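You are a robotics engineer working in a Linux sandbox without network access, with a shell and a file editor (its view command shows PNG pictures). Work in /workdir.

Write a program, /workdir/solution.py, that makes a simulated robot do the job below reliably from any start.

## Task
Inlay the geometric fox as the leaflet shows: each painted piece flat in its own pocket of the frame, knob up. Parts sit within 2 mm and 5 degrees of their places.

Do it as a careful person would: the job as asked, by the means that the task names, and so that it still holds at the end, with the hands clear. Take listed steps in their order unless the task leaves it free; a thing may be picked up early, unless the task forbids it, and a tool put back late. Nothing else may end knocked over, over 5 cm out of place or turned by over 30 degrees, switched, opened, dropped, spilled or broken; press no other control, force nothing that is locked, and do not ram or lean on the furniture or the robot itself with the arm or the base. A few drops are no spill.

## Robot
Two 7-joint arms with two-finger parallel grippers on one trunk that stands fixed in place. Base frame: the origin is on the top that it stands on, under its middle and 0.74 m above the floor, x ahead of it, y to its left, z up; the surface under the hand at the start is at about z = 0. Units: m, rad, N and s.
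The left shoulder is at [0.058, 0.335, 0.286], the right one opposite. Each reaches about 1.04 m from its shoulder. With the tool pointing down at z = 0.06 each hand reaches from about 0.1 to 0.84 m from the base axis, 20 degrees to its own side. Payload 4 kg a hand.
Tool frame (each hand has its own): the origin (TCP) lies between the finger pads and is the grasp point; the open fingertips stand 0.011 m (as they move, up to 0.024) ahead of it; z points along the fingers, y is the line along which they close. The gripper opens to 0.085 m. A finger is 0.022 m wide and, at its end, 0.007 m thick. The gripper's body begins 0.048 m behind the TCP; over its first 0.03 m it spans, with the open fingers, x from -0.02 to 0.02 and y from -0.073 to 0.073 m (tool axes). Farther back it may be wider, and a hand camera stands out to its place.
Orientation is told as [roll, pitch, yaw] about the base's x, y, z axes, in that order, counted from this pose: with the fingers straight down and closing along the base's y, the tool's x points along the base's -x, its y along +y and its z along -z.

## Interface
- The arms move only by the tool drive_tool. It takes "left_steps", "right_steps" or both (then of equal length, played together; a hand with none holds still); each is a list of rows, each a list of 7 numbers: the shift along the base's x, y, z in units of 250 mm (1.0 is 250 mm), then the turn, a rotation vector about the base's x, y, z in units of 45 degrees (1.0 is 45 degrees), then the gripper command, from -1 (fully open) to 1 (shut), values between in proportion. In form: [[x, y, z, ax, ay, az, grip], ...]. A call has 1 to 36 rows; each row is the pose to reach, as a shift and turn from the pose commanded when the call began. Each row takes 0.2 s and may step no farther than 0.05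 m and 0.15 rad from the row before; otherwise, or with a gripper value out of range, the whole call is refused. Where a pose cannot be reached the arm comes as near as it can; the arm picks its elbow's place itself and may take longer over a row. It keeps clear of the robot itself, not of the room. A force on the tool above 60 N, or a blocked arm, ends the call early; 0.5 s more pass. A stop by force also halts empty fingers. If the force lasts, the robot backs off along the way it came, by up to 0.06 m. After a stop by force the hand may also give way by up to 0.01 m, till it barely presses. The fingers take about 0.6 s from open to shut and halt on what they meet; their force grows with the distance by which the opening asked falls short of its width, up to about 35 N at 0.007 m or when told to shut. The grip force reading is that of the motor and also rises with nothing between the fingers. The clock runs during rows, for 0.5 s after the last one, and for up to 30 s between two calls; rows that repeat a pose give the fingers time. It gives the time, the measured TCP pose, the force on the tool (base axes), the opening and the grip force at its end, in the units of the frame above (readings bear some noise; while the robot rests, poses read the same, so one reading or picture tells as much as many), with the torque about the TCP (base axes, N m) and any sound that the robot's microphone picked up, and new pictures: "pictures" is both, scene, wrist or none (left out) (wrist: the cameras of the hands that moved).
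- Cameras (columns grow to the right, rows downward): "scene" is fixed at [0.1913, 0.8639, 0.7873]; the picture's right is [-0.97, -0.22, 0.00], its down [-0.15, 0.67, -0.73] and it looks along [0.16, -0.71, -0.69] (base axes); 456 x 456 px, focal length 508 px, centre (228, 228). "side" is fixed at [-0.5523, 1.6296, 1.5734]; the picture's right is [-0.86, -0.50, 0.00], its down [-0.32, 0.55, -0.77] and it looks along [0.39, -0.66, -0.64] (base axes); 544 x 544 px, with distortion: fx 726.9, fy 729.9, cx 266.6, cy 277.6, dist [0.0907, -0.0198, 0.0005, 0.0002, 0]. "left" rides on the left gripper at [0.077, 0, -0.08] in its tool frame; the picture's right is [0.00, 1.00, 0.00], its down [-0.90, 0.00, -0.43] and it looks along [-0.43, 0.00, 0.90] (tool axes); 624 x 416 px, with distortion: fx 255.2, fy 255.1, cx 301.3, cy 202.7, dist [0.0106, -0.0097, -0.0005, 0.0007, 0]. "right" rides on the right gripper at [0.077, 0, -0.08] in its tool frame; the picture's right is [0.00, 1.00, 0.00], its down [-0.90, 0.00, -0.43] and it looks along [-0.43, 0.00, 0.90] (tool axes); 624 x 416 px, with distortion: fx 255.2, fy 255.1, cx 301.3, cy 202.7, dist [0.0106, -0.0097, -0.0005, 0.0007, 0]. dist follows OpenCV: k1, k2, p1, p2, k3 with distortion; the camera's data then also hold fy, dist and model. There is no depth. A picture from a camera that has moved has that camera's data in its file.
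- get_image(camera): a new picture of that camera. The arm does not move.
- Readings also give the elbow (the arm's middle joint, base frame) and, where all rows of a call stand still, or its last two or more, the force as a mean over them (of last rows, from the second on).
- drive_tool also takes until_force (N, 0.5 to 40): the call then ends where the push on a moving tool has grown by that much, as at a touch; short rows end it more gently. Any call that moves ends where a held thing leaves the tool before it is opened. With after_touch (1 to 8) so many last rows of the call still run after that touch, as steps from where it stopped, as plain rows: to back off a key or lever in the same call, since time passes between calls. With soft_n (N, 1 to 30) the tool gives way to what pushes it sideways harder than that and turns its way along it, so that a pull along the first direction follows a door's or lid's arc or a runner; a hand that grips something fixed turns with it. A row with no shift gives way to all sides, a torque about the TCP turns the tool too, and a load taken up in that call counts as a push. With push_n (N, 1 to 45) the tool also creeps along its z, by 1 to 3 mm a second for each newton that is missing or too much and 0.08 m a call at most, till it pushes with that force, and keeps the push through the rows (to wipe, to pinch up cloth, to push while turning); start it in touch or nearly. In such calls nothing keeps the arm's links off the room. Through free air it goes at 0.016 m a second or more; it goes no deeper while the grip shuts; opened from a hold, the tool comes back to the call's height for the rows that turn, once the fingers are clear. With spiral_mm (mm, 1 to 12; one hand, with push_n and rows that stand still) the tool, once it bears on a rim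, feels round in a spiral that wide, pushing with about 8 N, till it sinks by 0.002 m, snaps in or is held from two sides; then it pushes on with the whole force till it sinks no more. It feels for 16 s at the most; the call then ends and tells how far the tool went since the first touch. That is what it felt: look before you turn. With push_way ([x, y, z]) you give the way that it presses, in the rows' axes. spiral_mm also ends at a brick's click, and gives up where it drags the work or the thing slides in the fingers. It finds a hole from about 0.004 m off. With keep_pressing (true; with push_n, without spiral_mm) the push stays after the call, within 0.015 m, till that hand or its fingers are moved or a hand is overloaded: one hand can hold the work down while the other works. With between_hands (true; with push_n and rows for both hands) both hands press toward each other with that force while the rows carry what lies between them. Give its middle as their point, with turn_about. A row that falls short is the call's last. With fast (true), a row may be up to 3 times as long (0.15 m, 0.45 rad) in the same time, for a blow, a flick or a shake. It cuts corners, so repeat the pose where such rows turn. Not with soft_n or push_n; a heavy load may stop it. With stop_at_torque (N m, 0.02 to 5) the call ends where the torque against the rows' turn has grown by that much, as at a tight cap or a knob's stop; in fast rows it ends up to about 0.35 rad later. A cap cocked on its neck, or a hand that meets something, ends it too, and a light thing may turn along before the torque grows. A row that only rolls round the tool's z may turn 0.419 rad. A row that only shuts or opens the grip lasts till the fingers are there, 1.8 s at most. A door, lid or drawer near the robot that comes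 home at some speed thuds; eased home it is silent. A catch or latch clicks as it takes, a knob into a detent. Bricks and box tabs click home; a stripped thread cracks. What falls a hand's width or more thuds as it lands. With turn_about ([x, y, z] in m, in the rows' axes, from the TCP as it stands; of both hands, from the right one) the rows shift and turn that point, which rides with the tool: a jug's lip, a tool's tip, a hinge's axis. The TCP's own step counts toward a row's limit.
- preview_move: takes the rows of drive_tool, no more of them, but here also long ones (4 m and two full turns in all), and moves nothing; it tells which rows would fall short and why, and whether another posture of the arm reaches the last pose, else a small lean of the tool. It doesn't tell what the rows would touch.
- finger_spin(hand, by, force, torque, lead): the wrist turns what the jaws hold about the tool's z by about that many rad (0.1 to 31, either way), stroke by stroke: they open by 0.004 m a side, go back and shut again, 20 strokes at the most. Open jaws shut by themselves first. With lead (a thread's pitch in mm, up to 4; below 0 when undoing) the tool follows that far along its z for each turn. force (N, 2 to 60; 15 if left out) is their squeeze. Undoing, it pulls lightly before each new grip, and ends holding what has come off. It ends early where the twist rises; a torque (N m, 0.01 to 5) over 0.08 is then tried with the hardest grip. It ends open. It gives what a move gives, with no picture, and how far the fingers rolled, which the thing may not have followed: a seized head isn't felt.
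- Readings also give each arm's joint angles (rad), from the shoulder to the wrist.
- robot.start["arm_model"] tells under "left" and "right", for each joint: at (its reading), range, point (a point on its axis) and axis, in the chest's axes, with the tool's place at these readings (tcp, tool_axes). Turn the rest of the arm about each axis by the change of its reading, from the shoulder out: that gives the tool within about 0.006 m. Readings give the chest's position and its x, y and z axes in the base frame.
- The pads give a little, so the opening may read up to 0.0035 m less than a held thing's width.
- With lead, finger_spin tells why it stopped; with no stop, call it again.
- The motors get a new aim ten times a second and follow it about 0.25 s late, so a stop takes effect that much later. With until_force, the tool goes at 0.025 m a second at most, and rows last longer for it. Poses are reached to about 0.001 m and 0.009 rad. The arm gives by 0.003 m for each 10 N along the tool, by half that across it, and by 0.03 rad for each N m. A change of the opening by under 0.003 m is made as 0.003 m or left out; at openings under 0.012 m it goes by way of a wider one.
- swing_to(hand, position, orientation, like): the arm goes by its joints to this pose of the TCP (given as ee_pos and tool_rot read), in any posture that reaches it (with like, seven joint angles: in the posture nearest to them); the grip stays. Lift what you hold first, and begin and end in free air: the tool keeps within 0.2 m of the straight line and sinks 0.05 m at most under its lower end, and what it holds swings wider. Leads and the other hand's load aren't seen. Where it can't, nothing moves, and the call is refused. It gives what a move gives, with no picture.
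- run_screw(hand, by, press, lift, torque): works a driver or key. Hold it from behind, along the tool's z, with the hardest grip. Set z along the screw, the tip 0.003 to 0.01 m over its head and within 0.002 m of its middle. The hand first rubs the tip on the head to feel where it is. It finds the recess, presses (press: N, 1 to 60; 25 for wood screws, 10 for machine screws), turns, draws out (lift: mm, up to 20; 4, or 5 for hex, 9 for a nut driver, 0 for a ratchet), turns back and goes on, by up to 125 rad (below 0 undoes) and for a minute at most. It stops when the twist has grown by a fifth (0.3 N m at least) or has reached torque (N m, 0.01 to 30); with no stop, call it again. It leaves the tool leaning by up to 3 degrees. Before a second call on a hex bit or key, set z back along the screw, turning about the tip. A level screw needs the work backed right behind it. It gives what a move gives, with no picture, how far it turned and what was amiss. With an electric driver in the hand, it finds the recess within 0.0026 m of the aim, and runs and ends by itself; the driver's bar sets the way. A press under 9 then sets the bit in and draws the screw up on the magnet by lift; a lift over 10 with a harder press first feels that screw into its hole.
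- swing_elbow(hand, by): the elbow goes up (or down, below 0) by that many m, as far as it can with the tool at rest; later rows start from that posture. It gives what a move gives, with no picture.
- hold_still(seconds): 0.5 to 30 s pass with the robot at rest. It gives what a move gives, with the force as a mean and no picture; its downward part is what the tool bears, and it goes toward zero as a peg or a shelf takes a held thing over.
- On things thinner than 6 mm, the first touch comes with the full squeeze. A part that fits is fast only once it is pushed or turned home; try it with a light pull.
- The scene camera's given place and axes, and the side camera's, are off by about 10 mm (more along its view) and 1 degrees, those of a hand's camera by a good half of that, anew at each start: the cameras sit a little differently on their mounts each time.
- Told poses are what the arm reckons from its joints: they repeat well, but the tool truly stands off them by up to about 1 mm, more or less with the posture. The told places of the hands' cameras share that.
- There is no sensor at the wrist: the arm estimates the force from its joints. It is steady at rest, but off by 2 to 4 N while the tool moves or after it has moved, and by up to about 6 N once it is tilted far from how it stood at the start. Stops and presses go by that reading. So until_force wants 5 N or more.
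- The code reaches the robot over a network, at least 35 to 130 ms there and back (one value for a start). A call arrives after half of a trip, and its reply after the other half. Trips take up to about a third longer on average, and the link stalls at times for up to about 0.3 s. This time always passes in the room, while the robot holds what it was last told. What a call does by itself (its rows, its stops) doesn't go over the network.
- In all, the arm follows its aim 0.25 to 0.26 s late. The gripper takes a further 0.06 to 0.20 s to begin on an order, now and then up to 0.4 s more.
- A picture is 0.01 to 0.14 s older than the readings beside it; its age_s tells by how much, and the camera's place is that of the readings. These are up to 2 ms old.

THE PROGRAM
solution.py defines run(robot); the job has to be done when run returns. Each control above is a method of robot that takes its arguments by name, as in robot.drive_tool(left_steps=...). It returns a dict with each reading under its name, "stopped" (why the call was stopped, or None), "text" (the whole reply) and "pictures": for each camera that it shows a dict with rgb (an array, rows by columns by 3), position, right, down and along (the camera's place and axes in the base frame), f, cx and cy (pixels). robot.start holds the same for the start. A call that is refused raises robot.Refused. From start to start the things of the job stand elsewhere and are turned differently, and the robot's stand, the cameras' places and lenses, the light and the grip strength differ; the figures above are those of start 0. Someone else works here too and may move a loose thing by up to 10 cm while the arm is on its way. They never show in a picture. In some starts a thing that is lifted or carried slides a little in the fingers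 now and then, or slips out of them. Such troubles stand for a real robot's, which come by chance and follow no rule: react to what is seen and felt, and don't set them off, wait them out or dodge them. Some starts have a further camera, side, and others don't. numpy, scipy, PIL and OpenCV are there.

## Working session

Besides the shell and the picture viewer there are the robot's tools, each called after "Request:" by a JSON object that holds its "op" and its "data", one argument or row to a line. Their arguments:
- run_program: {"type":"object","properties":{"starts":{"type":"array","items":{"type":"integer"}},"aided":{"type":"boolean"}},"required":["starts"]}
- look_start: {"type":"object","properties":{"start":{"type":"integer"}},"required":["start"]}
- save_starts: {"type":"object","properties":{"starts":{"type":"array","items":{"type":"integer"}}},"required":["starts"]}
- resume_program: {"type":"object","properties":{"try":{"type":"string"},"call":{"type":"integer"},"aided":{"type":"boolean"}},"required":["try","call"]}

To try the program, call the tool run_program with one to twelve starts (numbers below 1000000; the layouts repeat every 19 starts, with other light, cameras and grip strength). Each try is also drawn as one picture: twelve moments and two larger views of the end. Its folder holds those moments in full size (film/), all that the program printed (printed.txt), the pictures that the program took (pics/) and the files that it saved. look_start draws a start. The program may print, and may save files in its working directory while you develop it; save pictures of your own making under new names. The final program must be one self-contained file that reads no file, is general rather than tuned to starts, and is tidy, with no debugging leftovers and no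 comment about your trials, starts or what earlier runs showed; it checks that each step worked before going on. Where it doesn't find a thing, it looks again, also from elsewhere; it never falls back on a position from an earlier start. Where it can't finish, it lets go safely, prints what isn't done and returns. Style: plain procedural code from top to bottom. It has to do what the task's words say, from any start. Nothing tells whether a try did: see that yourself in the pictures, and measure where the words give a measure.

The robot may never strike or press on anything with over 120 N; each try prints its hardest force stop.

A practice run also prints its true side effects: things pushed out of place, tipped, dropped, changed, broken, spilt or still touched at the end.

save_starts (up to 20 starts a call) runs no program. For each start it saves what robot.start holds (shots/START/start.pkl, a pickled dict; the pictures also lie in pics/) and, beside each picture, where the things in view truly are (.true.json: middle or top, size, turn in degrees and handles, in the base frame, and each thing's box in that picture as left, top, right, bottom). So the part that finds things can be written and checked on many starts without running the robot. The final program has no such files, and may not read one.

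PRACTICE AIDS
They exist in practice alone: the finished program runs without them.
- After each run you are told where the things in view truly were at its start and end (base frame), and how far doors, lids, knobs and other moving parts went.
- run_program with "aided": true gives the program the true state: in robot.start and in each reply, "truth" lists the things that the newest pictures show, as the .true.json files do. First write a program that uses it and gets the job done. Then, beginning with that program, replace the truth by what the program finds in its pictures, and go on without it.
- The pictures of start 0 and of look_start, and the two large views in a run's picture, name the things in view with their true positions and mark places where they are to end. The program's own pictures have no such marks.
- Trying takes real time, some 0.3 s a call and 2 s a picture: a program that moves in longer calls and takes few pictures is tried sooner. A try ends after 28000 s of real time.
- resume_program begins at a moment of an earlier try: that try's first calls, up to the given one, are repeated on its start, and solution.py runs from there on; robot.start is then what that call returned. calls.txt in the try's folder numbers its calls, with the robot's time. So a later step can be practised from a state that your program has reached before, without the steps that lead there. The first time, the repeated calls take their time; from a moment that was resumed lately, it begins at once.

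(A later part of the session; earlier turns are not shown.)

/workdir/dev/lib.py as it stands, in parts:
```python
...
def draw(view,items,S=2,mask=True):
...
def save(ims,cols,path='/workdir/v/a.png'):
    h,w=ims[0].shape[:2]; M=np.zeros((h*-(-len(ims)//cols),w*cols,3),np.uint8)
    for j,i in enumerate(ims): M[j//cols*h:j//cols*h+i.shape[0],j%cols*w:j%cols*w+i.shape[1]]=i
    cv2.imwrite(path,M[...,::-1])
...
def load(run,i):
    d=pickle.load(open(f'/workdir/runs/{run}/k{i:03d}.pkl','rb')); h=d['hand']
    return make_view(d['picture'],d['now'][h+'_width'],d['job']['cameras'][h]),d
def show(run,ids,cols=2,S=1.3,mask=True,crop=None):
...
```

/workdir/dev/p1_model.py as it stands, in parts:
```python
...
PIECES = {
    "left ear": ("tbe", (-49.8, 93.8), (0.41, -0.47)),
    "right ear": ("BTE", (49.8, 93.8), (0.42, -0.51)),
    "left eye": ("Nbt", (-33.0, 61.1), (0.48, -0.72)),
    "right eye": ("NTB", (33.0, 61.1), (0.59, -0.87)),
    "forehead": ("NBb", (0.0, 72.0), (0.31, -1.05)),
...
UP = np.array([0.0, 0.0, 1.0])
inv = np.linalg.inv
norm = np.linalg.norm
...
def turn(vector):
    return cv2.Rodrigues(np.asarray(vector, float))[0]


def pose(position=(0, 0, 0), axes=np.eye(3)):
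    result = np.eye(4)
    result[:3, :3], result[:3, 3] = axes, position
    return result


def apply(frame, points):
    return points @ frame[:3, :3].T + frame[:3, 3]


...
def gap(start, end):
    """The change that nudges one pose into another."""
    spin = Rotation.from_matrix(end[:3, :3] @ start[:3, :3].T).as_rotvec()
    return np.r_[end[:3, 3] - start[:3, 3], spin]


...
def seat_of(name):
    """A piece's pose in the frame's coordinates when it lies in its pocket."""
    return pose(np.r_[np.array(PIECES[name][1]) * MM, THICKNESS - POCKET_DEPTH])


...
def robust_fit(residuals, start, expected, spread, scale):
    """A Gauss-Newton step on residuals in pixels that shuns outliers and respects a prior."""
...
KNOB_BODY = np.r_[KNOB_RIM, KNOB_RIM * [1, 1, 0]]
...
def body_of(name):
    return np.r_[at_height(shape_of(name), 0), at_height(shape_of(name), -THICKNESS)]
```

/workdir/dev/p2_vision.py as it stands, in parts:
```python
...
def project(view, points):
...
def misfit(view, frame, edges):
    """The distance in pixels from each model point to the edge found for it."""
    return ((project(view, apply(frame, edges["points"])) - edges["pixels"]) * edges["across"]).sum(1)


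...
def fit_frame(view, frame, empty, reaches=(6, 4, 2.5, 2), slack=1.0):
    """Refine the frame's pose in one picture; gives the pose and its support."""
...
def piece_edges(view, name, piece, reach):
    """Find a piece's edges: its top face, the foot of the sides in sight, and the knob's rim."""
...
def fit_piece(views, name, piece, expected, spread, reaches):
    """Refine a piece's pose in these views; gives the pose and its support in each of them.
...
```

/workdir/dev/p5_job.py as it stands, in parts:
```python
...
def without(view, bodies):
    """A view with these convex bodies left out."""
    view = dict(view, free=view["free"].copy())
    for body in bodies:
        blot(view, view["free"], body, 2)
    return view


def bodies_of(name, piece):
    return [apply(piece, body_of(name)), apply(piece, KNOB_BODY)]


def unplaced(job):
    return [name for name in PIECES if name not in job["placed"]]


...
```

View /workdir/v/a.png

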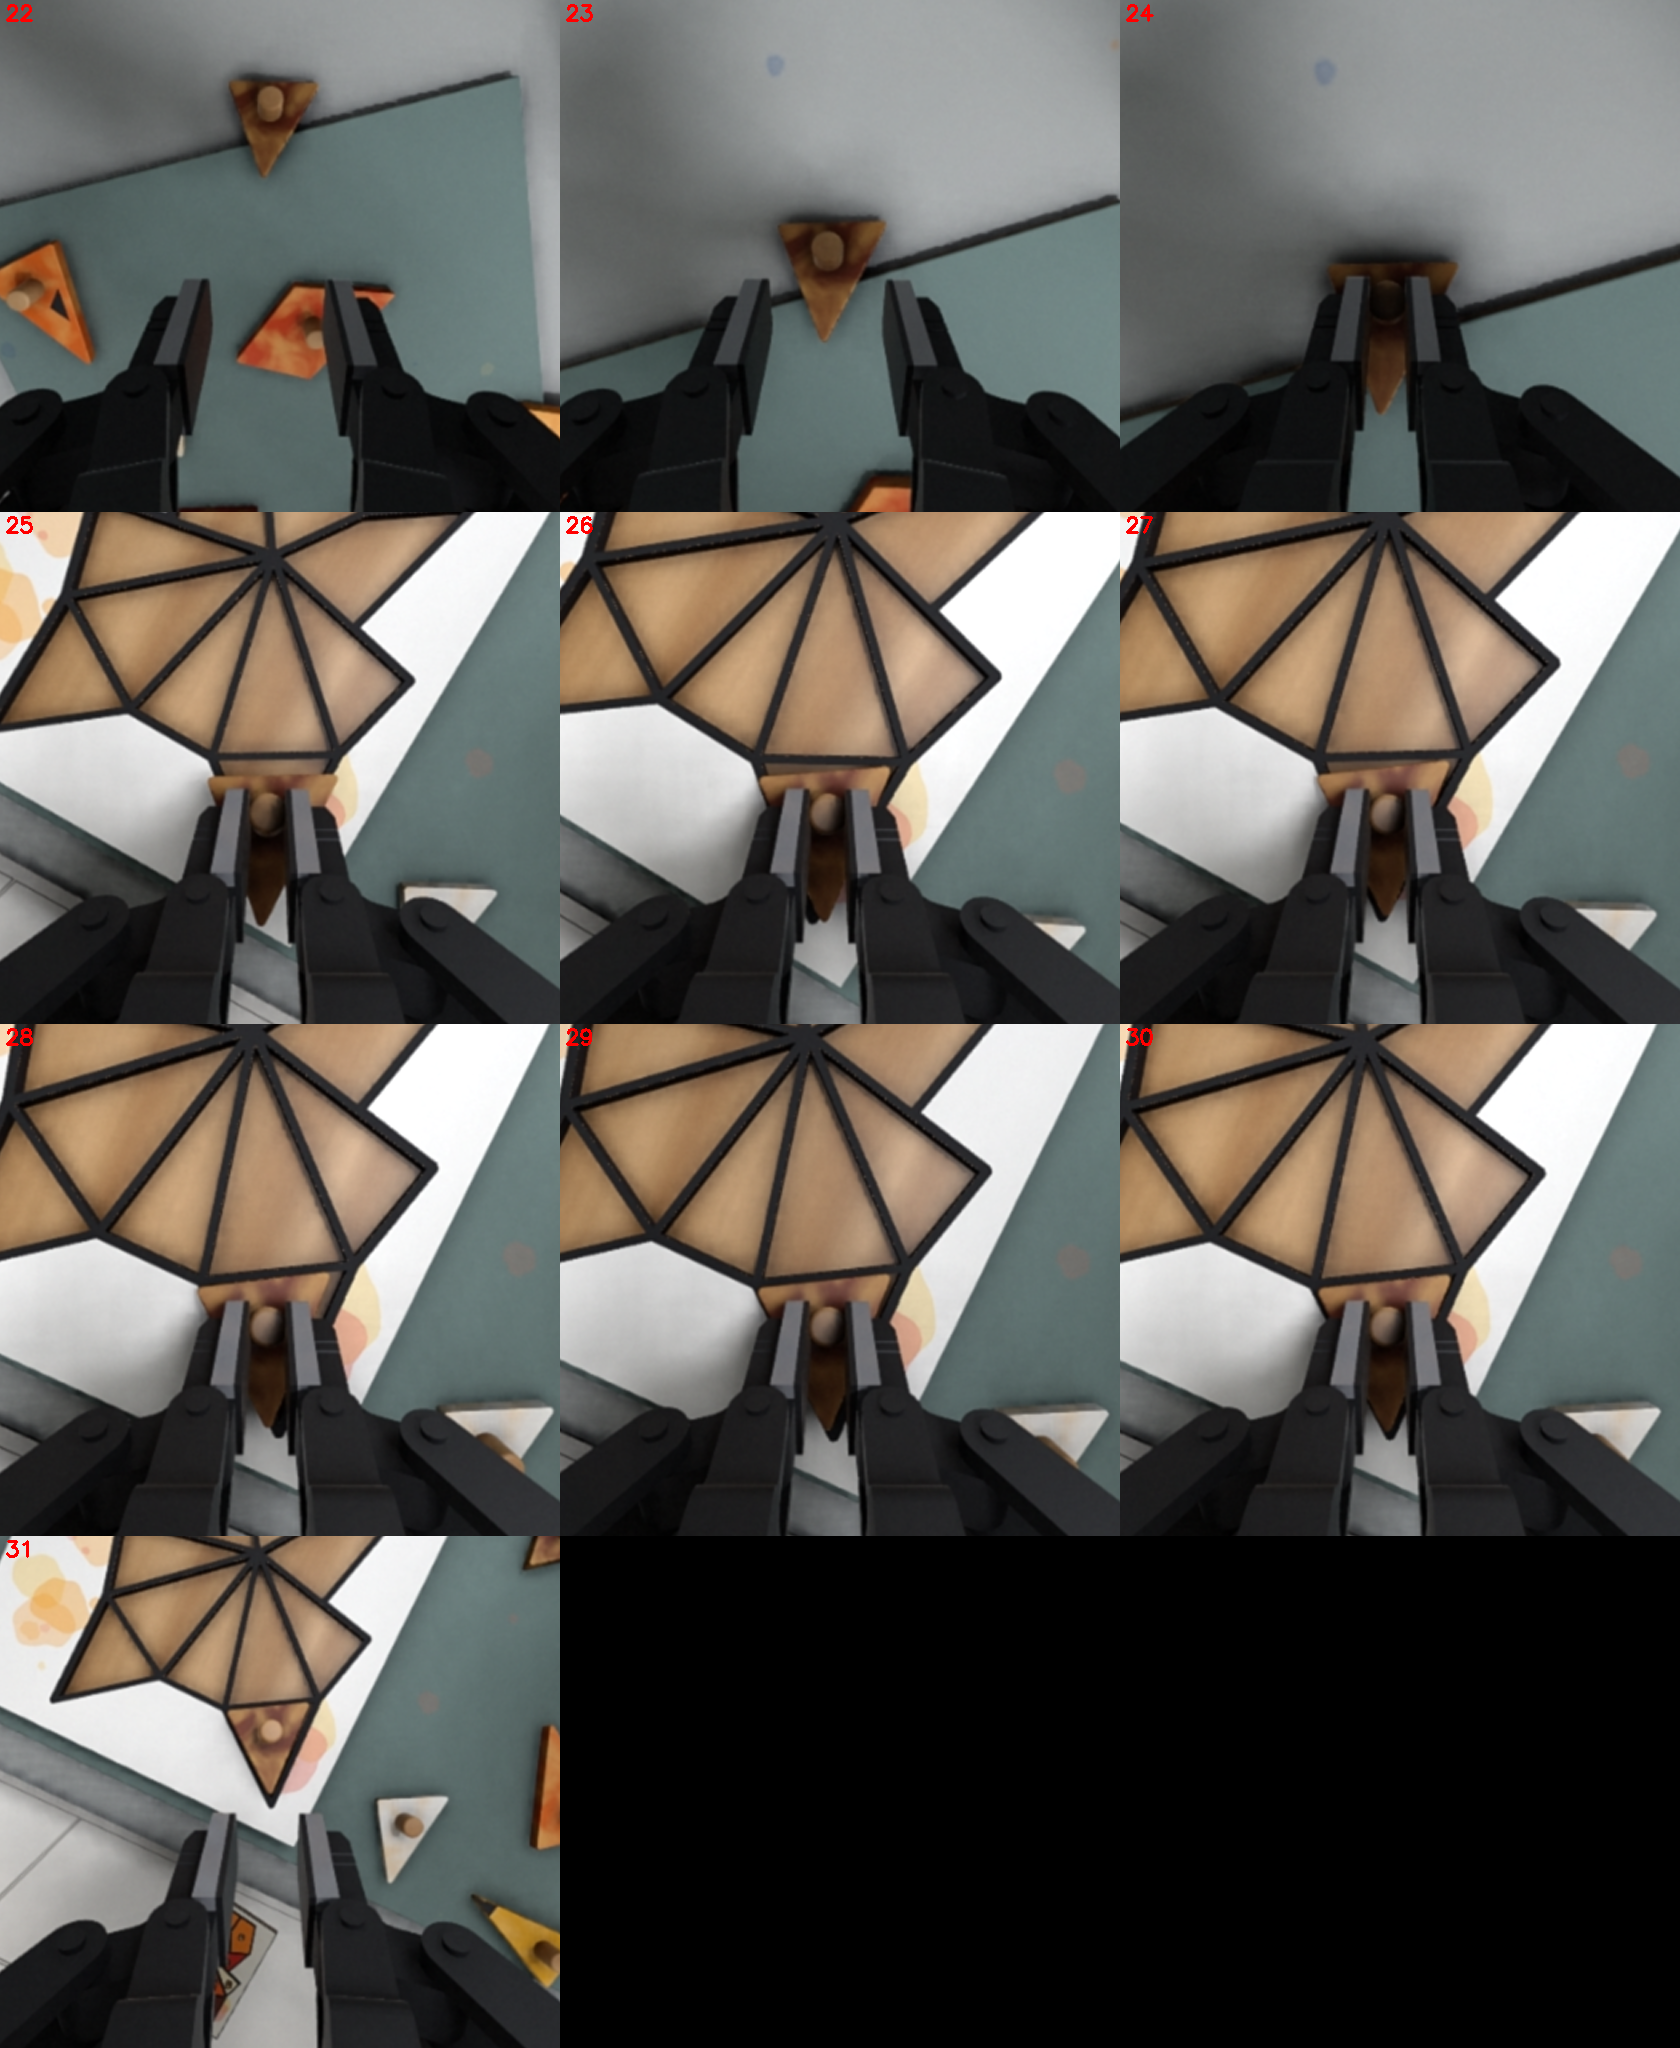

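```bash
cd /workdir; cat > /tmp/a.py <<'E'
import sys; sys.path.insert(0,'/workdir/dev')
from lib import *
show('010_start0',[30,31,32,36],cols=2,S=1.5,mask=False)
for i in range(30,33):
    v,d=load('010_start0',i)
    for t in d['truth']:
        if t['name'].startswith('right ear'): print(i,t, v['tool'][:3,3])
print(d['job']['frame']@seat_of('right ear'))
E
python3 /tmp/a.py; grep -n "" runs/010_start0/calls.txt | sed -n 60,80p | cut -c1-200
```

```text
30 {'name': 'right ear piece', 'centre': [0.204, 0.259, 0.02], 'size': [0.041, 0.055, 0.024], 'yaw': 78.0, 'tilt': 0, 'foot_top_z': [0.008, 0.032]} [0.208 0.262 0.043]
31 {'name': 'right ear piece', 'centre': [0.375, 0.126, 0.039], 'size': [0.041, 0.055, 0.024], 'yaw': -17.0, 'tilt': 0, 'foot_top_z': [0.027, 0.051]} [0.358 0.098 0.134]
32 {'name': 'right ear piece', 'centre': [0.375, 0.126, 0.039], 'size': [0.041, 0.055, 0.024], 'yaw': -17.0, 'tilt': 0, 'foot_top_z': [0.027, 0.051]} [0.364 0.1   0.233]
[[ 0.003  1.     0.001  0.448]
 [-1.     0.003  0.003  0.055]
 [ 0.003 -0.001  1.     0.03 ]
 [ 0.     0.     0.     1.   ]]
60:60 163.0 s drive_tool
61:61 164.4 s drive_tool
62:62 164.5 s get_image
63:63 169.7 s swing_to
64:64 177.4 s swing_to
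65:65 177.4 s preview_move
66:66 179.0 s drive_tool
67:67 179.1 s get_image
68:68 181.0 s drive_tool
69:69 181.1 s get_image
70:70 184.1 s drive_tool
71:71 185.4 s drive_tool
72:72 185.5 s get_image
73:73 186.9 s drive_tool
74:74 191.8 s drive_tool
75:75 193.0 s drive_tool
76:76 194.3 s drive_tool
77:77 196.7 s swing_to
78:78 196.8 s get_image
79:79 199.9 s swing_to
80:80 200.0 s get_image
```

View /workdir/v/a.png

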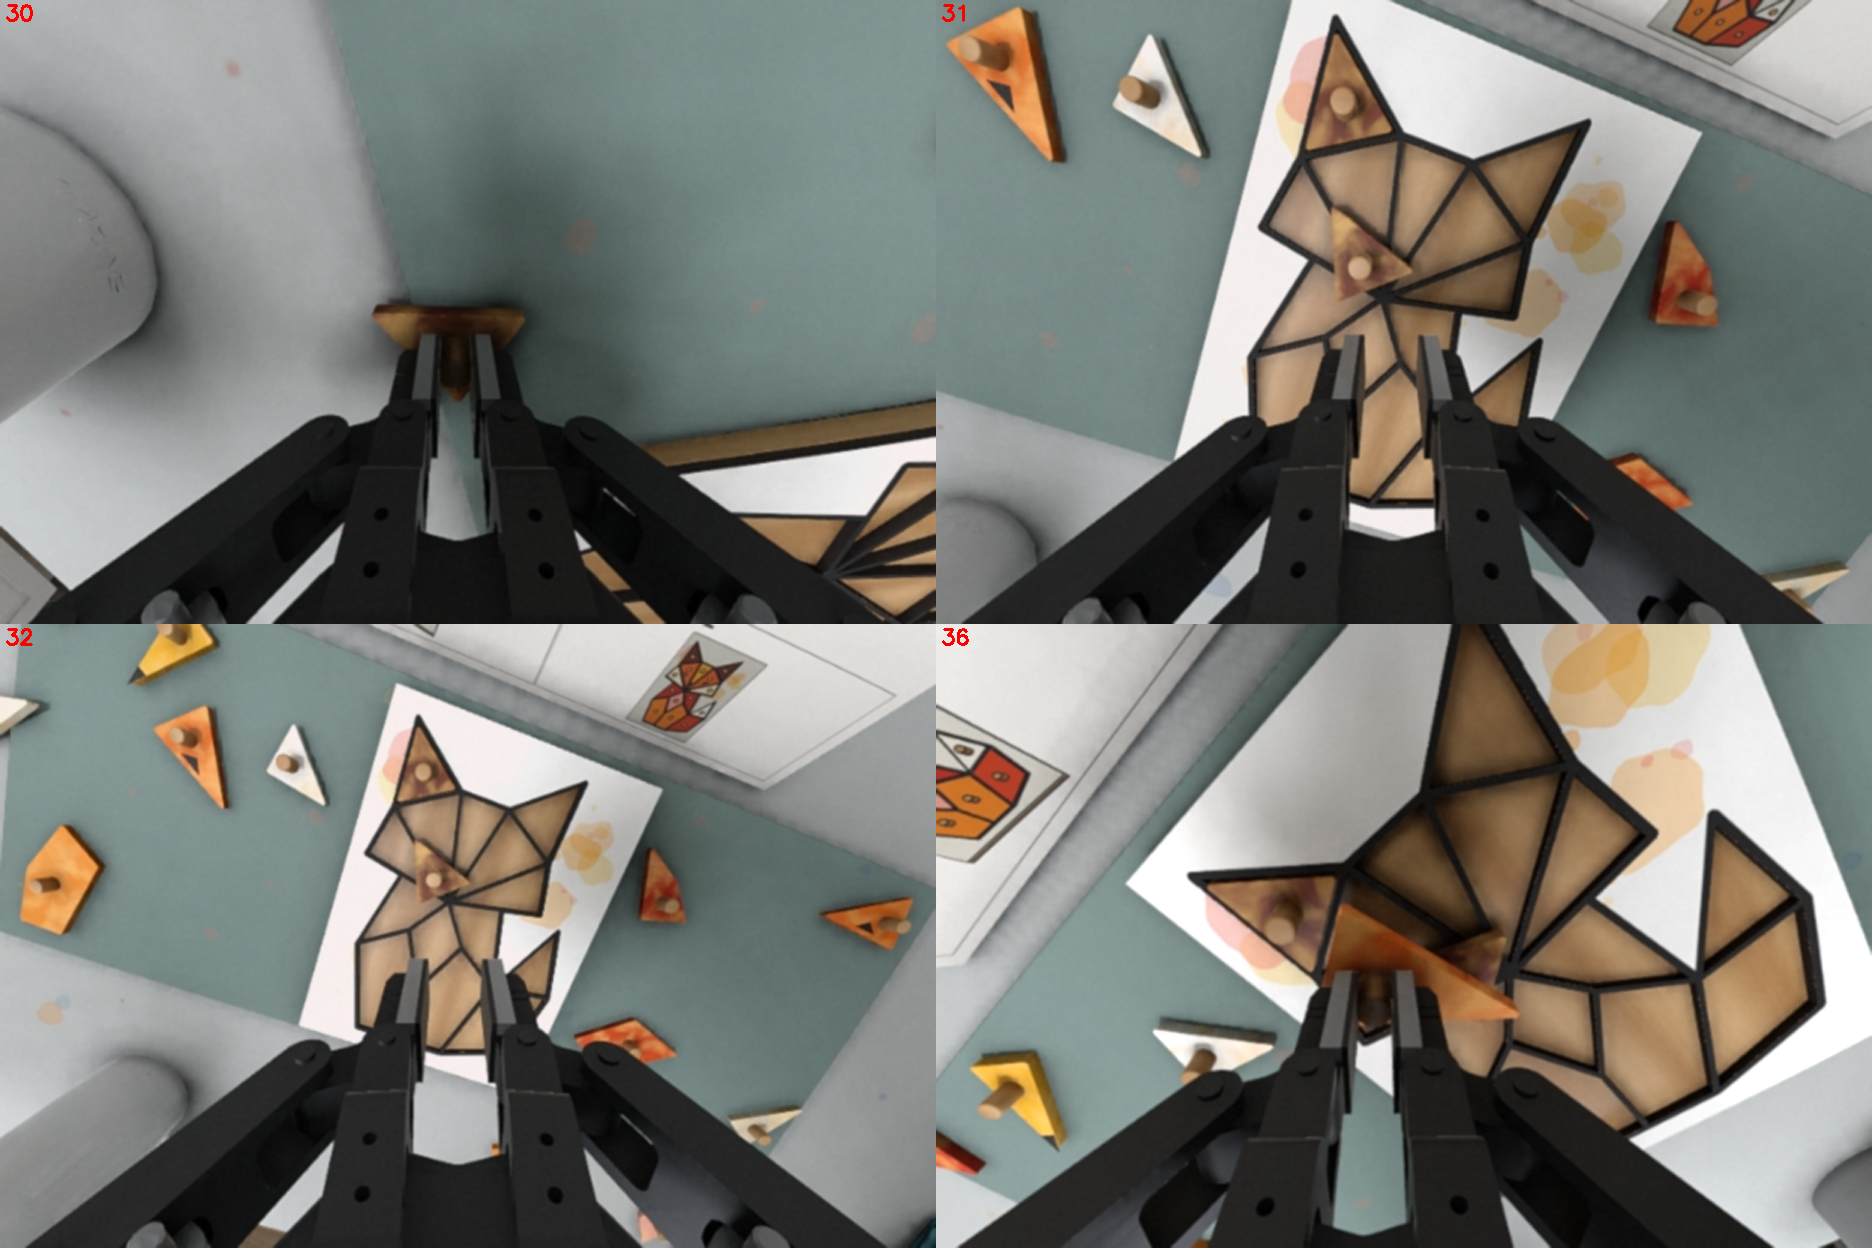

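```bash
cd /workdir; cat > /tmp/a.py <<'E'
import sys; sys.path.insert(0,'/workdir/dev')
from lib import *
import itertools
for run in ['010_start14','010_start0','010_start9','010_start12','010_start15','010_start8']:
    n=len(glob.glob(f'/workdir/runs/{run}/k*.pkl'))
    views=[]
    for i in (n-2,n-1,n):
        v,d=load(run,i); J=d['job']
        seated = [body for name in J["placed"] for body in bodies_of(name, J["frame"] @ seat_of(name))]
        fr,sh=fit_frame(without(v,seated),J['frame'],unplaced(J))
        print(run,i,d['hand'],round(sh,2),gap(J['frame'],fr)*1000, v['pose'][:3,3])
        views.append(dict(v,pose=J['frame']@inv(fr)@v['pose'],setting='seated'))
    T={t['name'][:-6]:t for t in d['truth']}
    for name in J['placed']:
        seat=J['frame']@seat_of(name); out=''
        for sel in ([0,1,2],[0,1],[1,2],[0,2]):
            vs=[without(views[k],[apply(J['frame']@seat_of(o),KNOB_BODY) for o in J['placed'] if o!=name]) for k in sel]
            piece,sh=fit_piece(vs,name,seat,seat,[0.002,0.002,0.003,0.1,0.1,0.05],(4,3,2,2))
            dev=abs(apply(piece, body_of(name)) - apply(seat, body_of(name))).max()*1000
            out+=f' | {np.min(sh):.2f} {np.mean(sh):.2f} {dev:.1f}'
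        t=T.get(name,{})
        print(f'  {name:15s}',out,t.get('centre',[0,0,0])[2],t.get('tilt'))
E
python3 /tmp/a.py
```

```text
010_start14 116 left 0.99 [-0.396  0.504  0.312  0.888  0.746  0.888] [0.291 0.051 0.267]
010_start14 117 left 0.99 [-0.68   1.163  0.306  0.807 -0.16   0.744] [0.309 0.039 0.266]
010_start14 118 left 0.98 [-0.418  0.58   0.129  0.5    0.599  0.693] [0.314 0.058 0.266]
  left ear         | 0.94 0.97 3.3 | 0.94 0.96 3.9 | 0.94 0.97 3.3 | 0.98 0.99 3.3 0.038 7
  right ear        | 0.58 0.84 0.9 | 0.58 0.78 0.8 | 0.98 0.98 1.2 | 0.58 0.78 0.8 0.034 0
  left eye         | 0.98 0.99 0.5 | 0.99 0.99 0.7 | 0.99 0.99 0.8 | 0.98 0.99 0.5 0.034 0
  right eye        | 0.98 0.99 0.8 | 0.99 0.99 1.1 | 0.98 0.98 0.9 | 0.99 0.99 1.2 0.034 0
  forehead         | 0.95 0.95 0.9 | 0.95 0.95 1.0 | 0.95 0.95 0.9 | 0.95 0.95 0.9 0.034 0
  left cheek       | 0.93 0.96 1.5 | 0.93 0.94 1.5 | 0.94 0.96 1.4 | 0.93 0.96 1.4 0.034 0
  right cheek      | 0.95 0.96 1.1 | 0.96 0.96 1.1 | 0.97 0.97 1.1 | 0.95 0.95 1.1 0.034 0
  left shoulder    | 0.97 0.98 1.0 | 0.98 0.99 0.8 | 0.97 0.98 1.1 | 0.97 0.98 0.7 0.034 0
  right shoulder   | 0.97 0.98 0.9 | 0.98 0.98 1.2 | 0.98 0.98 0.4 | 0.99 0.99 0.5 0.034 0
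  chest            | 0.91 0.93 1.3 | 0.94 0.94 0.6 | 0.92 0.93 1.5 | 0.91 0.93 1.7 0.034 0
  left leg         | 0.98 0.98 1.3 | 0.97 0.98 1.0 | 0.97 0.98 1.1 | 0.98 0.98 1.2 0.034 0
  right leg        | 0.98 0.98 1.1 | 0.98 0.98 1.1 | 0.98 0.98 1.0 | 0.98 0.98 1.0 0.034 0
  tail tip         | 0.95 0.96 0.6 | 0.95 0.96 0.7 | 0.96 0.97 0.7 | 0.96 0.96 0.6 0.034 0
  tail             | 0.99 0.99 0.7 | 0.99 0.99 0.7 | 0.99 0.99 0.6 | 0.99 0.99 1.3 0.034 0
010_start0 229 left 0.69 [-0.528  0.354  0.556  1.389 -0.609  0.206] [0.343 0.088 0.268]
010_start0 230 left 0.77 [-0.784  0.101  0.08  -1.427 -0.897  0.057] [0.358 0.074 0.267]
010_start0 231 left 0.77 [-0.714  0.104  0.337 -1.109 -2.286  0.654] [0.364 0.091 0.268]
  left ear         | 0.98 0.98 2.7 | 0.98 0.98 2.6 | 0.98 0.98 2.2 | 0.98 0.99 2.1 0.034 0
  left eye         | 0.95 0.96 1.3 | 0.96 0.96 1.5 | 0.95 0.96 0.8 | 0.95 0.95 1.1 0.034 0
  right eye        | 0.98 0.98 0.6 | 0.99 0.99 0.9 | 0.98 0.98 0.8 | 0.98 0.99 1.0 0.034 0
  forehead         | 0.95 0.97 1.2 | 0.97 0.98 1.1 | 0.96 0.96 1.3 | 0.96 0.97 1.3 0.034 0
  right cheek      | 0.93 0.94 0.4 | 0.94 0.95 0.8 | 0.95 0.95 0.8 | 0.93 0.94 0.4 0.034 0
  left leg         | 0.96 0.97 0.2 | 0.97 0.97 0.4 | 0.96 0.96 0.2 | 0.96 0.97 0.2 0.034 0
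  right leg        | 0.97 0.97 1.1 | 0.97 0.97 1.0 | 0.97 0.97 1.0 | 0.98 0.98 1.3 0.034 0
  tail tip         | 0.95 0.97 0.4 | 0.95 0.95 0.5 | 0.95 0.97 0.4 | 0.96 0.97 0.3 0.034 0
  tail             | 0.99 0.99 1.0 | 0.99 0.99 1.0 | 0.99 0.99 0.8 | 0.99 0.99 1.3 0.034 0
010_start9 111 left 0.99 [ 0.202 -0.53   0.189  0.095 -1.371  0.658] [ 0.335 -0.203  0.271]
010_start9 112 left 0.99 [ 0.281 -0.224  0.192  0.238 -1.363  0.61 ] [ 0.363 -0.221  0.272]
010_start9 113 left 0.99 [ 0.346 -0.47   0.032 -1.058 -0.643  0.072] [ 0.368 -0.193  0.271]
  left ear         | 0.98 0.98 1.6 | 0.98 0.98 1.8 | 0.98 0.98 1.7 | 0.98 0.98 1.5 0.034 0
  right ear        | 0.71 0.89 1.0 | 0.72 0.85 0.6 | 0.98 0.98 1.3 | 0.72 0.85 0.8 0.034 0
  left eye         | 0.98 0.99 0.6 | 0.99 0.99 0.8 | 0.99 0.99 0.5 | 0.99 0.99 0.5 0.034 0
  right eye        | 0.98 0.99 0.4 | 0.99 0.99 1.2 | 0.98 0.99 0.5 | 0.99 0.99 0.8 0.034 0
  forehead         | 0.96 0.97 0.6 | 0.97 0.97 0.8 | 0.96 0.97 0.6 | 0.96 0.97 0.6 0.034 0
  left cheek       | 0.92 0.94 1.1 | 0.93 0.93 1.3 | 0.94 0.96 1.0 | 0.94 0.95 1.3 0.034 0
  right cheek      | 0.95 0.95 0.7 | 0.95 0.95 0.8 | 0.95 0.95 0.5 | 0.95 0.95 0.7 0.034 0
  left shoulder    | 0.97 0.98 0.5 | 0.99 0.99 0.6 | 0.97 0.98 0.7 | 0.97 0.98 0.5 0.034 0
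  right shoulder   | 0.96 0.98 0.9 | 0.97 0.98 1.4 | 0.97 0.98 0.6 | 0.99 0.99 0.6 0.034 0
  chest            | 0.92 0.95 0.9 | 0.96 0.96 0.8 | 0.95 0.95 1.0 | 0.94 0.95 1.1 0.034 0
  left leg         | 0.97 0.98 1.2 | 0.96 0.98 1.0 | 0.97 0.98 1.0 | 0.97 0.97 1.0 0.034 0
  right leg        | 0.98 0.98 0.8 | 0.98 0.98 0.6 | 0.98 0.98 0.8 | 0.98 0.98 0.7 0.034 0
  tail tip         | 0.95 0.97 0.5 | 0.95 0.97 0.6 | 0.97 0.97 0.5 | 0.95 0.96 0.5 0.034 0
  tail             | 0.99 0.99 0.8 | 0.99 0.99 0.9 | 0.99 0.99 0.6 | 0.99 0.99 1.4 0.034 0
010_start12 111 left 0.97 [ 0.185  0.121 -0.282  0.351 -1.873  0.869] [0.282 0.054 0.265]
010_start12 112 left 0.97 [ 0.03   0.219 -0.014  1.152 -2.107  0.595] [0.309 0.027 0.265]
010_start12 113 left 0.96 [-0.044  0.305 -0.102 -0.3    0.254  0.811] [0.323 0.059 0.265]
  left ear         | 0.96 0.97 2.1 | 0.96 0.97 2.6 | 0.96 0.97 1.4 | 0.98 0.98 2.0 0.034 0
  right ear        | 0.98 0.98 0.9 | 0.98 0.99 0.6 | 0.98 0.98 1.3 | 0.97 0.98 0.8 0.034 0
  left eye         | 0.97 0.98 0.8 | 0.98 0.98 1.0 | 0.98 0.98 0.8 | 0.96 0.97 1.2 0.034 0
  right eye        | 0.97 0.98 0.6 | 0.99 0.99 1.3 | 0.98 0.98 0.4 | 0.97 0.98 0.6 0.034 0
  forehead         | 0.95 0.96 0.4 | 0.95 0.97 1.0 | 0.95 0.95 0.4 | 0.95 0.96 0.3 0.034 0
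  left cheek       | 0.93 0.94 1.1 | 0.93 0.93 1.1 | 0.92 0.94 1.5 | 0.93 0.95 1.1 0.034 0
  right cheek      | 0.95 0.95 0.6 | 0.95 0.95 0.6 | 0.96 0.96 0.6 | 0.95 0.96 0.5 0.034 0
  left shoulder    | 0.94 0.96 0.9 | 0.97 0.98 1.1 | 0.94 0.96 1.3 | 0.94 0.96 0.8 0.034 0
  right shoulder   | 0.96 0.97 1.4 | 0.97 0.98 1.9 | 0.96 0.97 0.4 | 0.98 0.98 0.8 0.034 0
  chest            | 0.92 0.93 0.9 | 0.92 0.92 0.8 | 0.93 0.94 0.7 | 0.92 0.93 1.1 0.034 0
  left leg         | 0.96 0.97 0.7 | 0.95 0.97 0.6 | 0.96 0.97 0.9 | 0.96 0.96 0.7 0.034 0
  right leg        | 0.96 0.96 0.7 | 0.96 0.96 0.5 | 0.96 0.96 0.7 | 0.96 0.97 1.0 0.034 0
  tail tip         | 0.94 0.95 0.7 | 0.94 0.95 0.7 | 0.95 0.96 0.5 | 0.94 0.95 1.0 0.034 0
  tail             | 0.98 0.99 0.8 | 0.98 0.99 0.9 | 0.99 0.99 0.5 | 0.99 0.99 1.2 0.034 0
010_start15 112 left 0.99 [ 0.246 -0.113  0.256  0.103 -0.905 -0.467] [ 0.282 -0.048  0.272]
010_start15 113 left 0.99 [ 0.138 -0.151  0.049 -0.481 -1.274 -0.186] [ 0.313 -0.068  0.272]
010_start15 114 left 0.98 [ 0.109 -0.368 -0.138 -1.018 -0.955 -0.84 ] [ 0.32  -0.036  0.272]
  left ear         | 0.98 0.98 1.5 | 0.98 0.98 1.8 | 0.97 0.98 1.6 | 0.97 0.98 1.3 0.034 0
  right ear        | 0.92 0.96 1.2 | 0.93 0.96 0.7 | 0.99 0.99 1.4 | 0.92 0.95 1.0 0.034 0
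  left eye         | 0.98 0.99 0.5 | 0.98 0.99 0.8 | 0.98 0.99 0.5 | 0.99 0.99 0.5 0.034 0
  right eye        | 0.98 0.98 0.6 | 0.99 0.99 1.1 | 0.98 0.98 0.6 | 0.98 0.99 0.7 0.034 0
  forehead         | 0.94 0.96 0.5 | 0.96 0.97 1.0 | 0.95 0.96 0.8 | 0.95 0.96 0.5 0.034 0
  left cheek       | 0.92 0.94 1.2 | 0.92 0.93 1.1 | 0.92 0.94 0.9 | 0.93 0.95 1.3 0.034 0
  right cheek      | 0.95 0.97 0.3 | 0.97 0.98 0.3 | 0.95 0.97 0.6 | 0.95 0.96 0.5 0.034 0
  left shoulder    | 0.97 0.97 1.2 | 0.97 0.98 1.0 | 0.97 0.97 1.4 | 0.97 0.98 1.3 0.034 0
  right shoulder   | 0.95 0.98 0.9 | 0.96 0.97 1.2 | 0.96 0.97 0.4 | 0.98 0.99 0.5 0.034 0
  chest            | 0.93 0.93 0.9 | 0.93 0.94 1.1 | 0.93 0.94 1.2 | 0.92 0.93 1.3 0.034 0
  left leg         | 0.97 0.98 1.1 | 0.97 0.97 0.9 | 0.98 0.98 1.1 | 0.97 0.97 0.8 0.034 0
  right leg        | 0.98 0.98 0.7 | 0.98 0.98 0.5 | 0.98 0.98 0.6 | 0.98 0.98 0.7 0.034 0
  tail tip         | 0.95 0.96 0.6 | 0.95 0.96 0.6 | 0.96 0.97 0.7 | 0.97 0.97 0.8 0.034 0
  tail             | 0.99 0.99 0.6 | 0.99 0.99 0.5 | 0.99 0.99 0.6 | 0.99 0.99 1.0 0.034 0
010_start8 110 right 0.96 [ 0.245 -0.246 -0.172 -1.461 -1.323  2.278] [ 0.28  -0.043  0.27 ]
010_start8 111 right 0.97 [ 0.047 -0.429  0.026 -0.952 -2.298  2.744] [ 0.315 -0.052  0.271]
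010_start8 112 right 0.96 [ 0.104 -0.16  -0.238 -2.445 -0.167  1.879] [ 0.312 -0.021  0.271]
  left ear         | 0.96 0.98 1.9 | 0.97 0.97 2.2 | 0.98 0.98 1.7 | 0.96 0.97 1.5 0.034 0
  right ear        | 0.71 0.89 1.1 | 0.71 0.84 0.7 | 0.97 0.98 1.1 | 0.72 0.85 1.2 0.034 0
  left eye         | 0.97 0.98 0.6 | 0.98 0.98 1.2 | 0.98 0.98 0.9 | 0.98 0.98 0.8 0.034 0
  right eye        | 0.97 0.98 0.7 | 0.99 0.99 0.7 | 0.97 0.98 0.7 | 0.98 0.98 1.0 0.034 0
  forehead         | 0.93 0.95 0.4 | 0.97 0.97 1.0 | 0.93 0.95 0.6 | 0.94 0.96 1.3 0.034 0
  left cheek       | 0.92 0.94 0.8 | 0.92 0.93 1.1 | 0.92 0.94 1.0 | 0.94 0.94 1.0 0.034 0
  right cheek      | 0.95 0.96 0.7 | 0.96 0.96 0.6 | 0.95 0.96 0.8 | 0.94 0.95 0.5 0.034 0
  left shoulder    | 0.97 0.97 0.9 | 0.97 0.98 0.8 | 0.96 0.97 1.0 | 0.97 0.97 0.9 0.034 0
  right shoulder   | 0.95 0.97 1.3 | 0.96 0.97 1.8 | 0.96 0.97 0.7 | 0.99 0.99 0.5 0.034 0
  chest            | 0.94 0.95 1.0 | 0.94 0.95 1.2 | 0.95 0.95 0.4 | 0.95 0.96 0.9 0.034 0
  left leg         | 0.95 0.96 0.8 | 0.95 0.96 0.7 | 0.96 0.97 1.1 | 0.96 0.96 0.7 0.034 0
  right leg        | 0.96 0.96 1.1 | 0.96 0.96 0.9 | 0.96 0.97 1.2 | 0.96 0.97 1.0 0.034 0
  tail tip         | 0.92 0.95 0.9 | 0.92 0.94 0.9 | 0.95 0.97 0.8 | 0.92 0.95 0.8 0.034 0
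  tail             | 0.99 0.99 1.0 | 0.99 0.99 1.0 | 0.99 0.99 0.7 | 0.99 0.99 1.0 0.034 0
```

```bash
cd /workdir; cat > /tmp/a.py <<'E'
import sys; sys.path.insert(0,'/workdir/dev')
from lib import *
R={n:[] for n in PIECES}; ims=[]
for run in ['010_start14','010_start9','010_start12','010_start15','010_start8']:
    n=len(glob.glob(f'/workdir/runs/{run}/k*.pkl'))
    views=[]
    for i in (n-2,n-1,n):
        v,d=load(run,i); J=d['job']
        seated = [body for name in J["placed"] for body in bodies_of(name, J["frame"] @ seat_of(name))]
        fr,sh=fit_frame(without(v,seated),J['frame'],unplaced(J))
        v=dict(v,pose=J['frame']@inv(fr)@v['pose'],setting='seated'); views.append(v)
        if i==n:
          for nm in ('left ear','right ear'):
            seat=J['frame']@seat_of(nm); im=draw(v,[(nm,seat,'')],6,False); c=np.int32(project(v,seat[:3,3])*6)
            ims.append(cv2.copyMakeBorder(im,300,300,300,300,0)[c[1]+110:c[1]+490,c[0]+110:c[0]+490])
    for name in PIECES:
        if run=='010_start14' and name=='left ear': continue
        seat=J['frame']@seat_of(name)
        for v in views:
            e=piece_edges(v,name,seat,3); k=e['points'][:,2]>0.01
            if k.sum()<10: continue
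            out=[]
            for sel in (k,~k):
                ee={a:(b[sel] if a!='visible' else b) for a,b in e.items()}
                f=lambda x: misfit(v,seat@pose([x[0],x[1],0],turn(UP*x[2])),ee)+x[3]
                x=robust_fit(f,np.zeros(4),0,np.array([.01,.01,.05,2]),1)
                out+=[x[0]*1000,x[1]*1000,x[2]*57,x[3]]
            R[name].append(out)
for n in R: print(f'{n:15s}',np.mean(R[n],0).round(2),np.std(R[n],0).round(2))
save(ims,4)
E
python3 /tmp/a.py
```

```text
left ear        [ 0.06 -0.04  0.    0.15  0.    0.7   0.05  0.27] [0.13 0.2  0.   0.03 0.13 0.22 0.3  0.03]
right ear       [-0.33  0.03 -0.   -0.01 -0.21  0.36 -0.12  0.16] [0.28 0.2  0.   0.06 0.29 0.21 0.24 0.04]
left eye        [ 0.1   0.02  0.    0.28 -0.09  0.11  0.04  0.01] [0.31 0.36 0.   0.09 0.3  0.3  0.29 0.08]
right eye       [-0.12 -0.27  0.    0.12  0.02 -0.13 -0.24 -0.03] [0.19 0.23 0.   0.13 0.18 0.19 0.11 0.08]
forehead        [-0.29  0.27  0.    0.36 -0.35  0.43  0.21 -0.05] [0.33 0.19 0.   0.09 0.29 0.16 0.2  0.09]
left cheek      [-0.85  0.08 -0.   -0.25 -0.22 -0.    0.24 -0.06] [0.32 0.44 0.   0.23 0.29 0.49 0.13 0.07]
right cheek     [-0.23 -0.13 -0.   -0.61  0.02  0.06  0.13 -0.13] [0.41 0.24 0.   0.23 0.35 0.24 0.23 0.08]
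left shoulder   [ 0.25  0.33  0.    0.34 -0.1   0.35  0.19  0.04] [0.34 0.45 0.   0.15 0.34 0.4  0.3  0.08]
right shoulder  [-0.3  -0.17 -0.   -0.04 -0.05 -0.21  0.09 -0.06] [0.26 0.37 0.   0.24 0.25 0.23 0.16 0.07]
chest           [ 0.13 -0.32 -0.   -0.09  0.19 -0.1   0.02 -0.07] [0.4  0.46 0.   0.26 0.08 0.34 0.14 0.07]
left leg        [-0.22  0.34  0.    0.61 -0.02  0.35  0.05  0.12] [0.2  0.2  0.   0.09 0.23 0.2  0.2  0.08]
right leg       [-0.15  0.21  0.    0.47 -0.1   0.24 -0.08  0.03] [0.29 0.29 0.   0.05 0.3  0.3  0.17 0.07]
tail tip        [-0.32  0.36  0.   -0.06 -0.17  0.3  -0.15  0.01] [0.38 0.33 0.   0.12 0.43 0.29 0.19 0.06]
tail            [-0.3  -0.01 -0.    0.26 -0.02 -0.02 -0.28  0.2 ] [0.28 0.34 0.   0.09 0.28 0.33 0.27 0.07]
```

View /workdir/v/a.png

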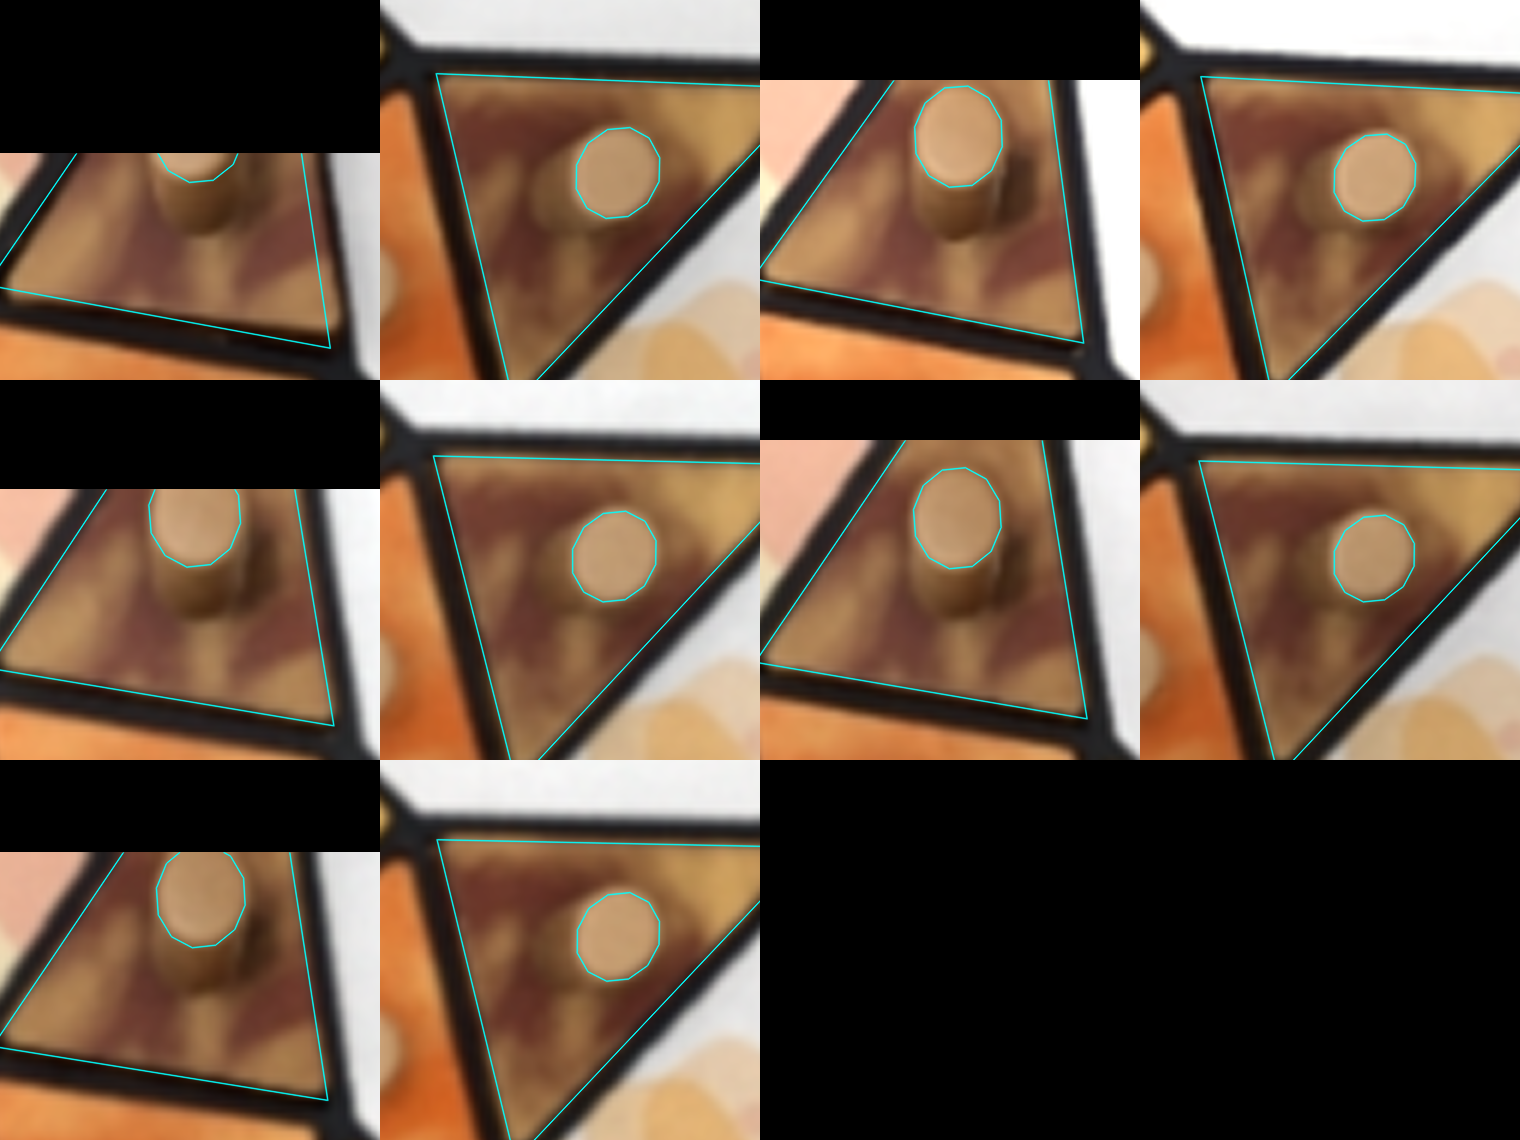

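```bash
cd /workdir; cat > /tmp/a.py <<'E'
import glob,pickle,numpy as np
for run in sorted(glob.glob('/workdir/runs/0*')):
    last={}; out=[]
    for f in sorted(glob.glob(run+'/k*.pkl')):
        d=pickle.load(open(f,'rb'))
        if not d.get('truth'): continue
        h=d['hand']; tcp=np.array(d['now'][h+'_ee_pos'])
        for t in d['truth']:
            if 'centre' not in t: continue
            c=np.array(t['centre']); n=t['name']
            if n in last and np.linalg.norm(c-last[n][0])>0.008 and last[n][0][2]<0.028 and c[2]<0.028 :
                out.append((n,f[-7:-4],last[n][1],d['now']['clock'],last[n][0],c,t.get('tilt'),t.get('yaw'),last[n][2]))
            last[n]=(c,d['now']['clock'],t.get('yaw'))
    print(run[-12:],out)
E
python3 /tmp/a.py; du -sh runs; df -h /workdir | tail -1
```

```text
s/002_start9 []
s/003_start3 []
s/004_start1 []
s/004_start9 []
/005_start13 []
s/005_start5 []
/006_start13 []
/007_start13 []
/008_start13 []
/009_start10 []
/009_start13 [('left shoulder piece', '064', 371.3, 382.7, array([0.427, 0.366, 0.02 ]), array([0.436, 0.342, 0.02 ]), 0, 101.0, 112.0)]
s/010_start0 []
/010_start12 []
/010_start14 []
/010_start15 []
s/010_start8 []
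s/010_start9 []
1.5G	runs
/dev/vda        252G  3.1G   79G   4% /
```

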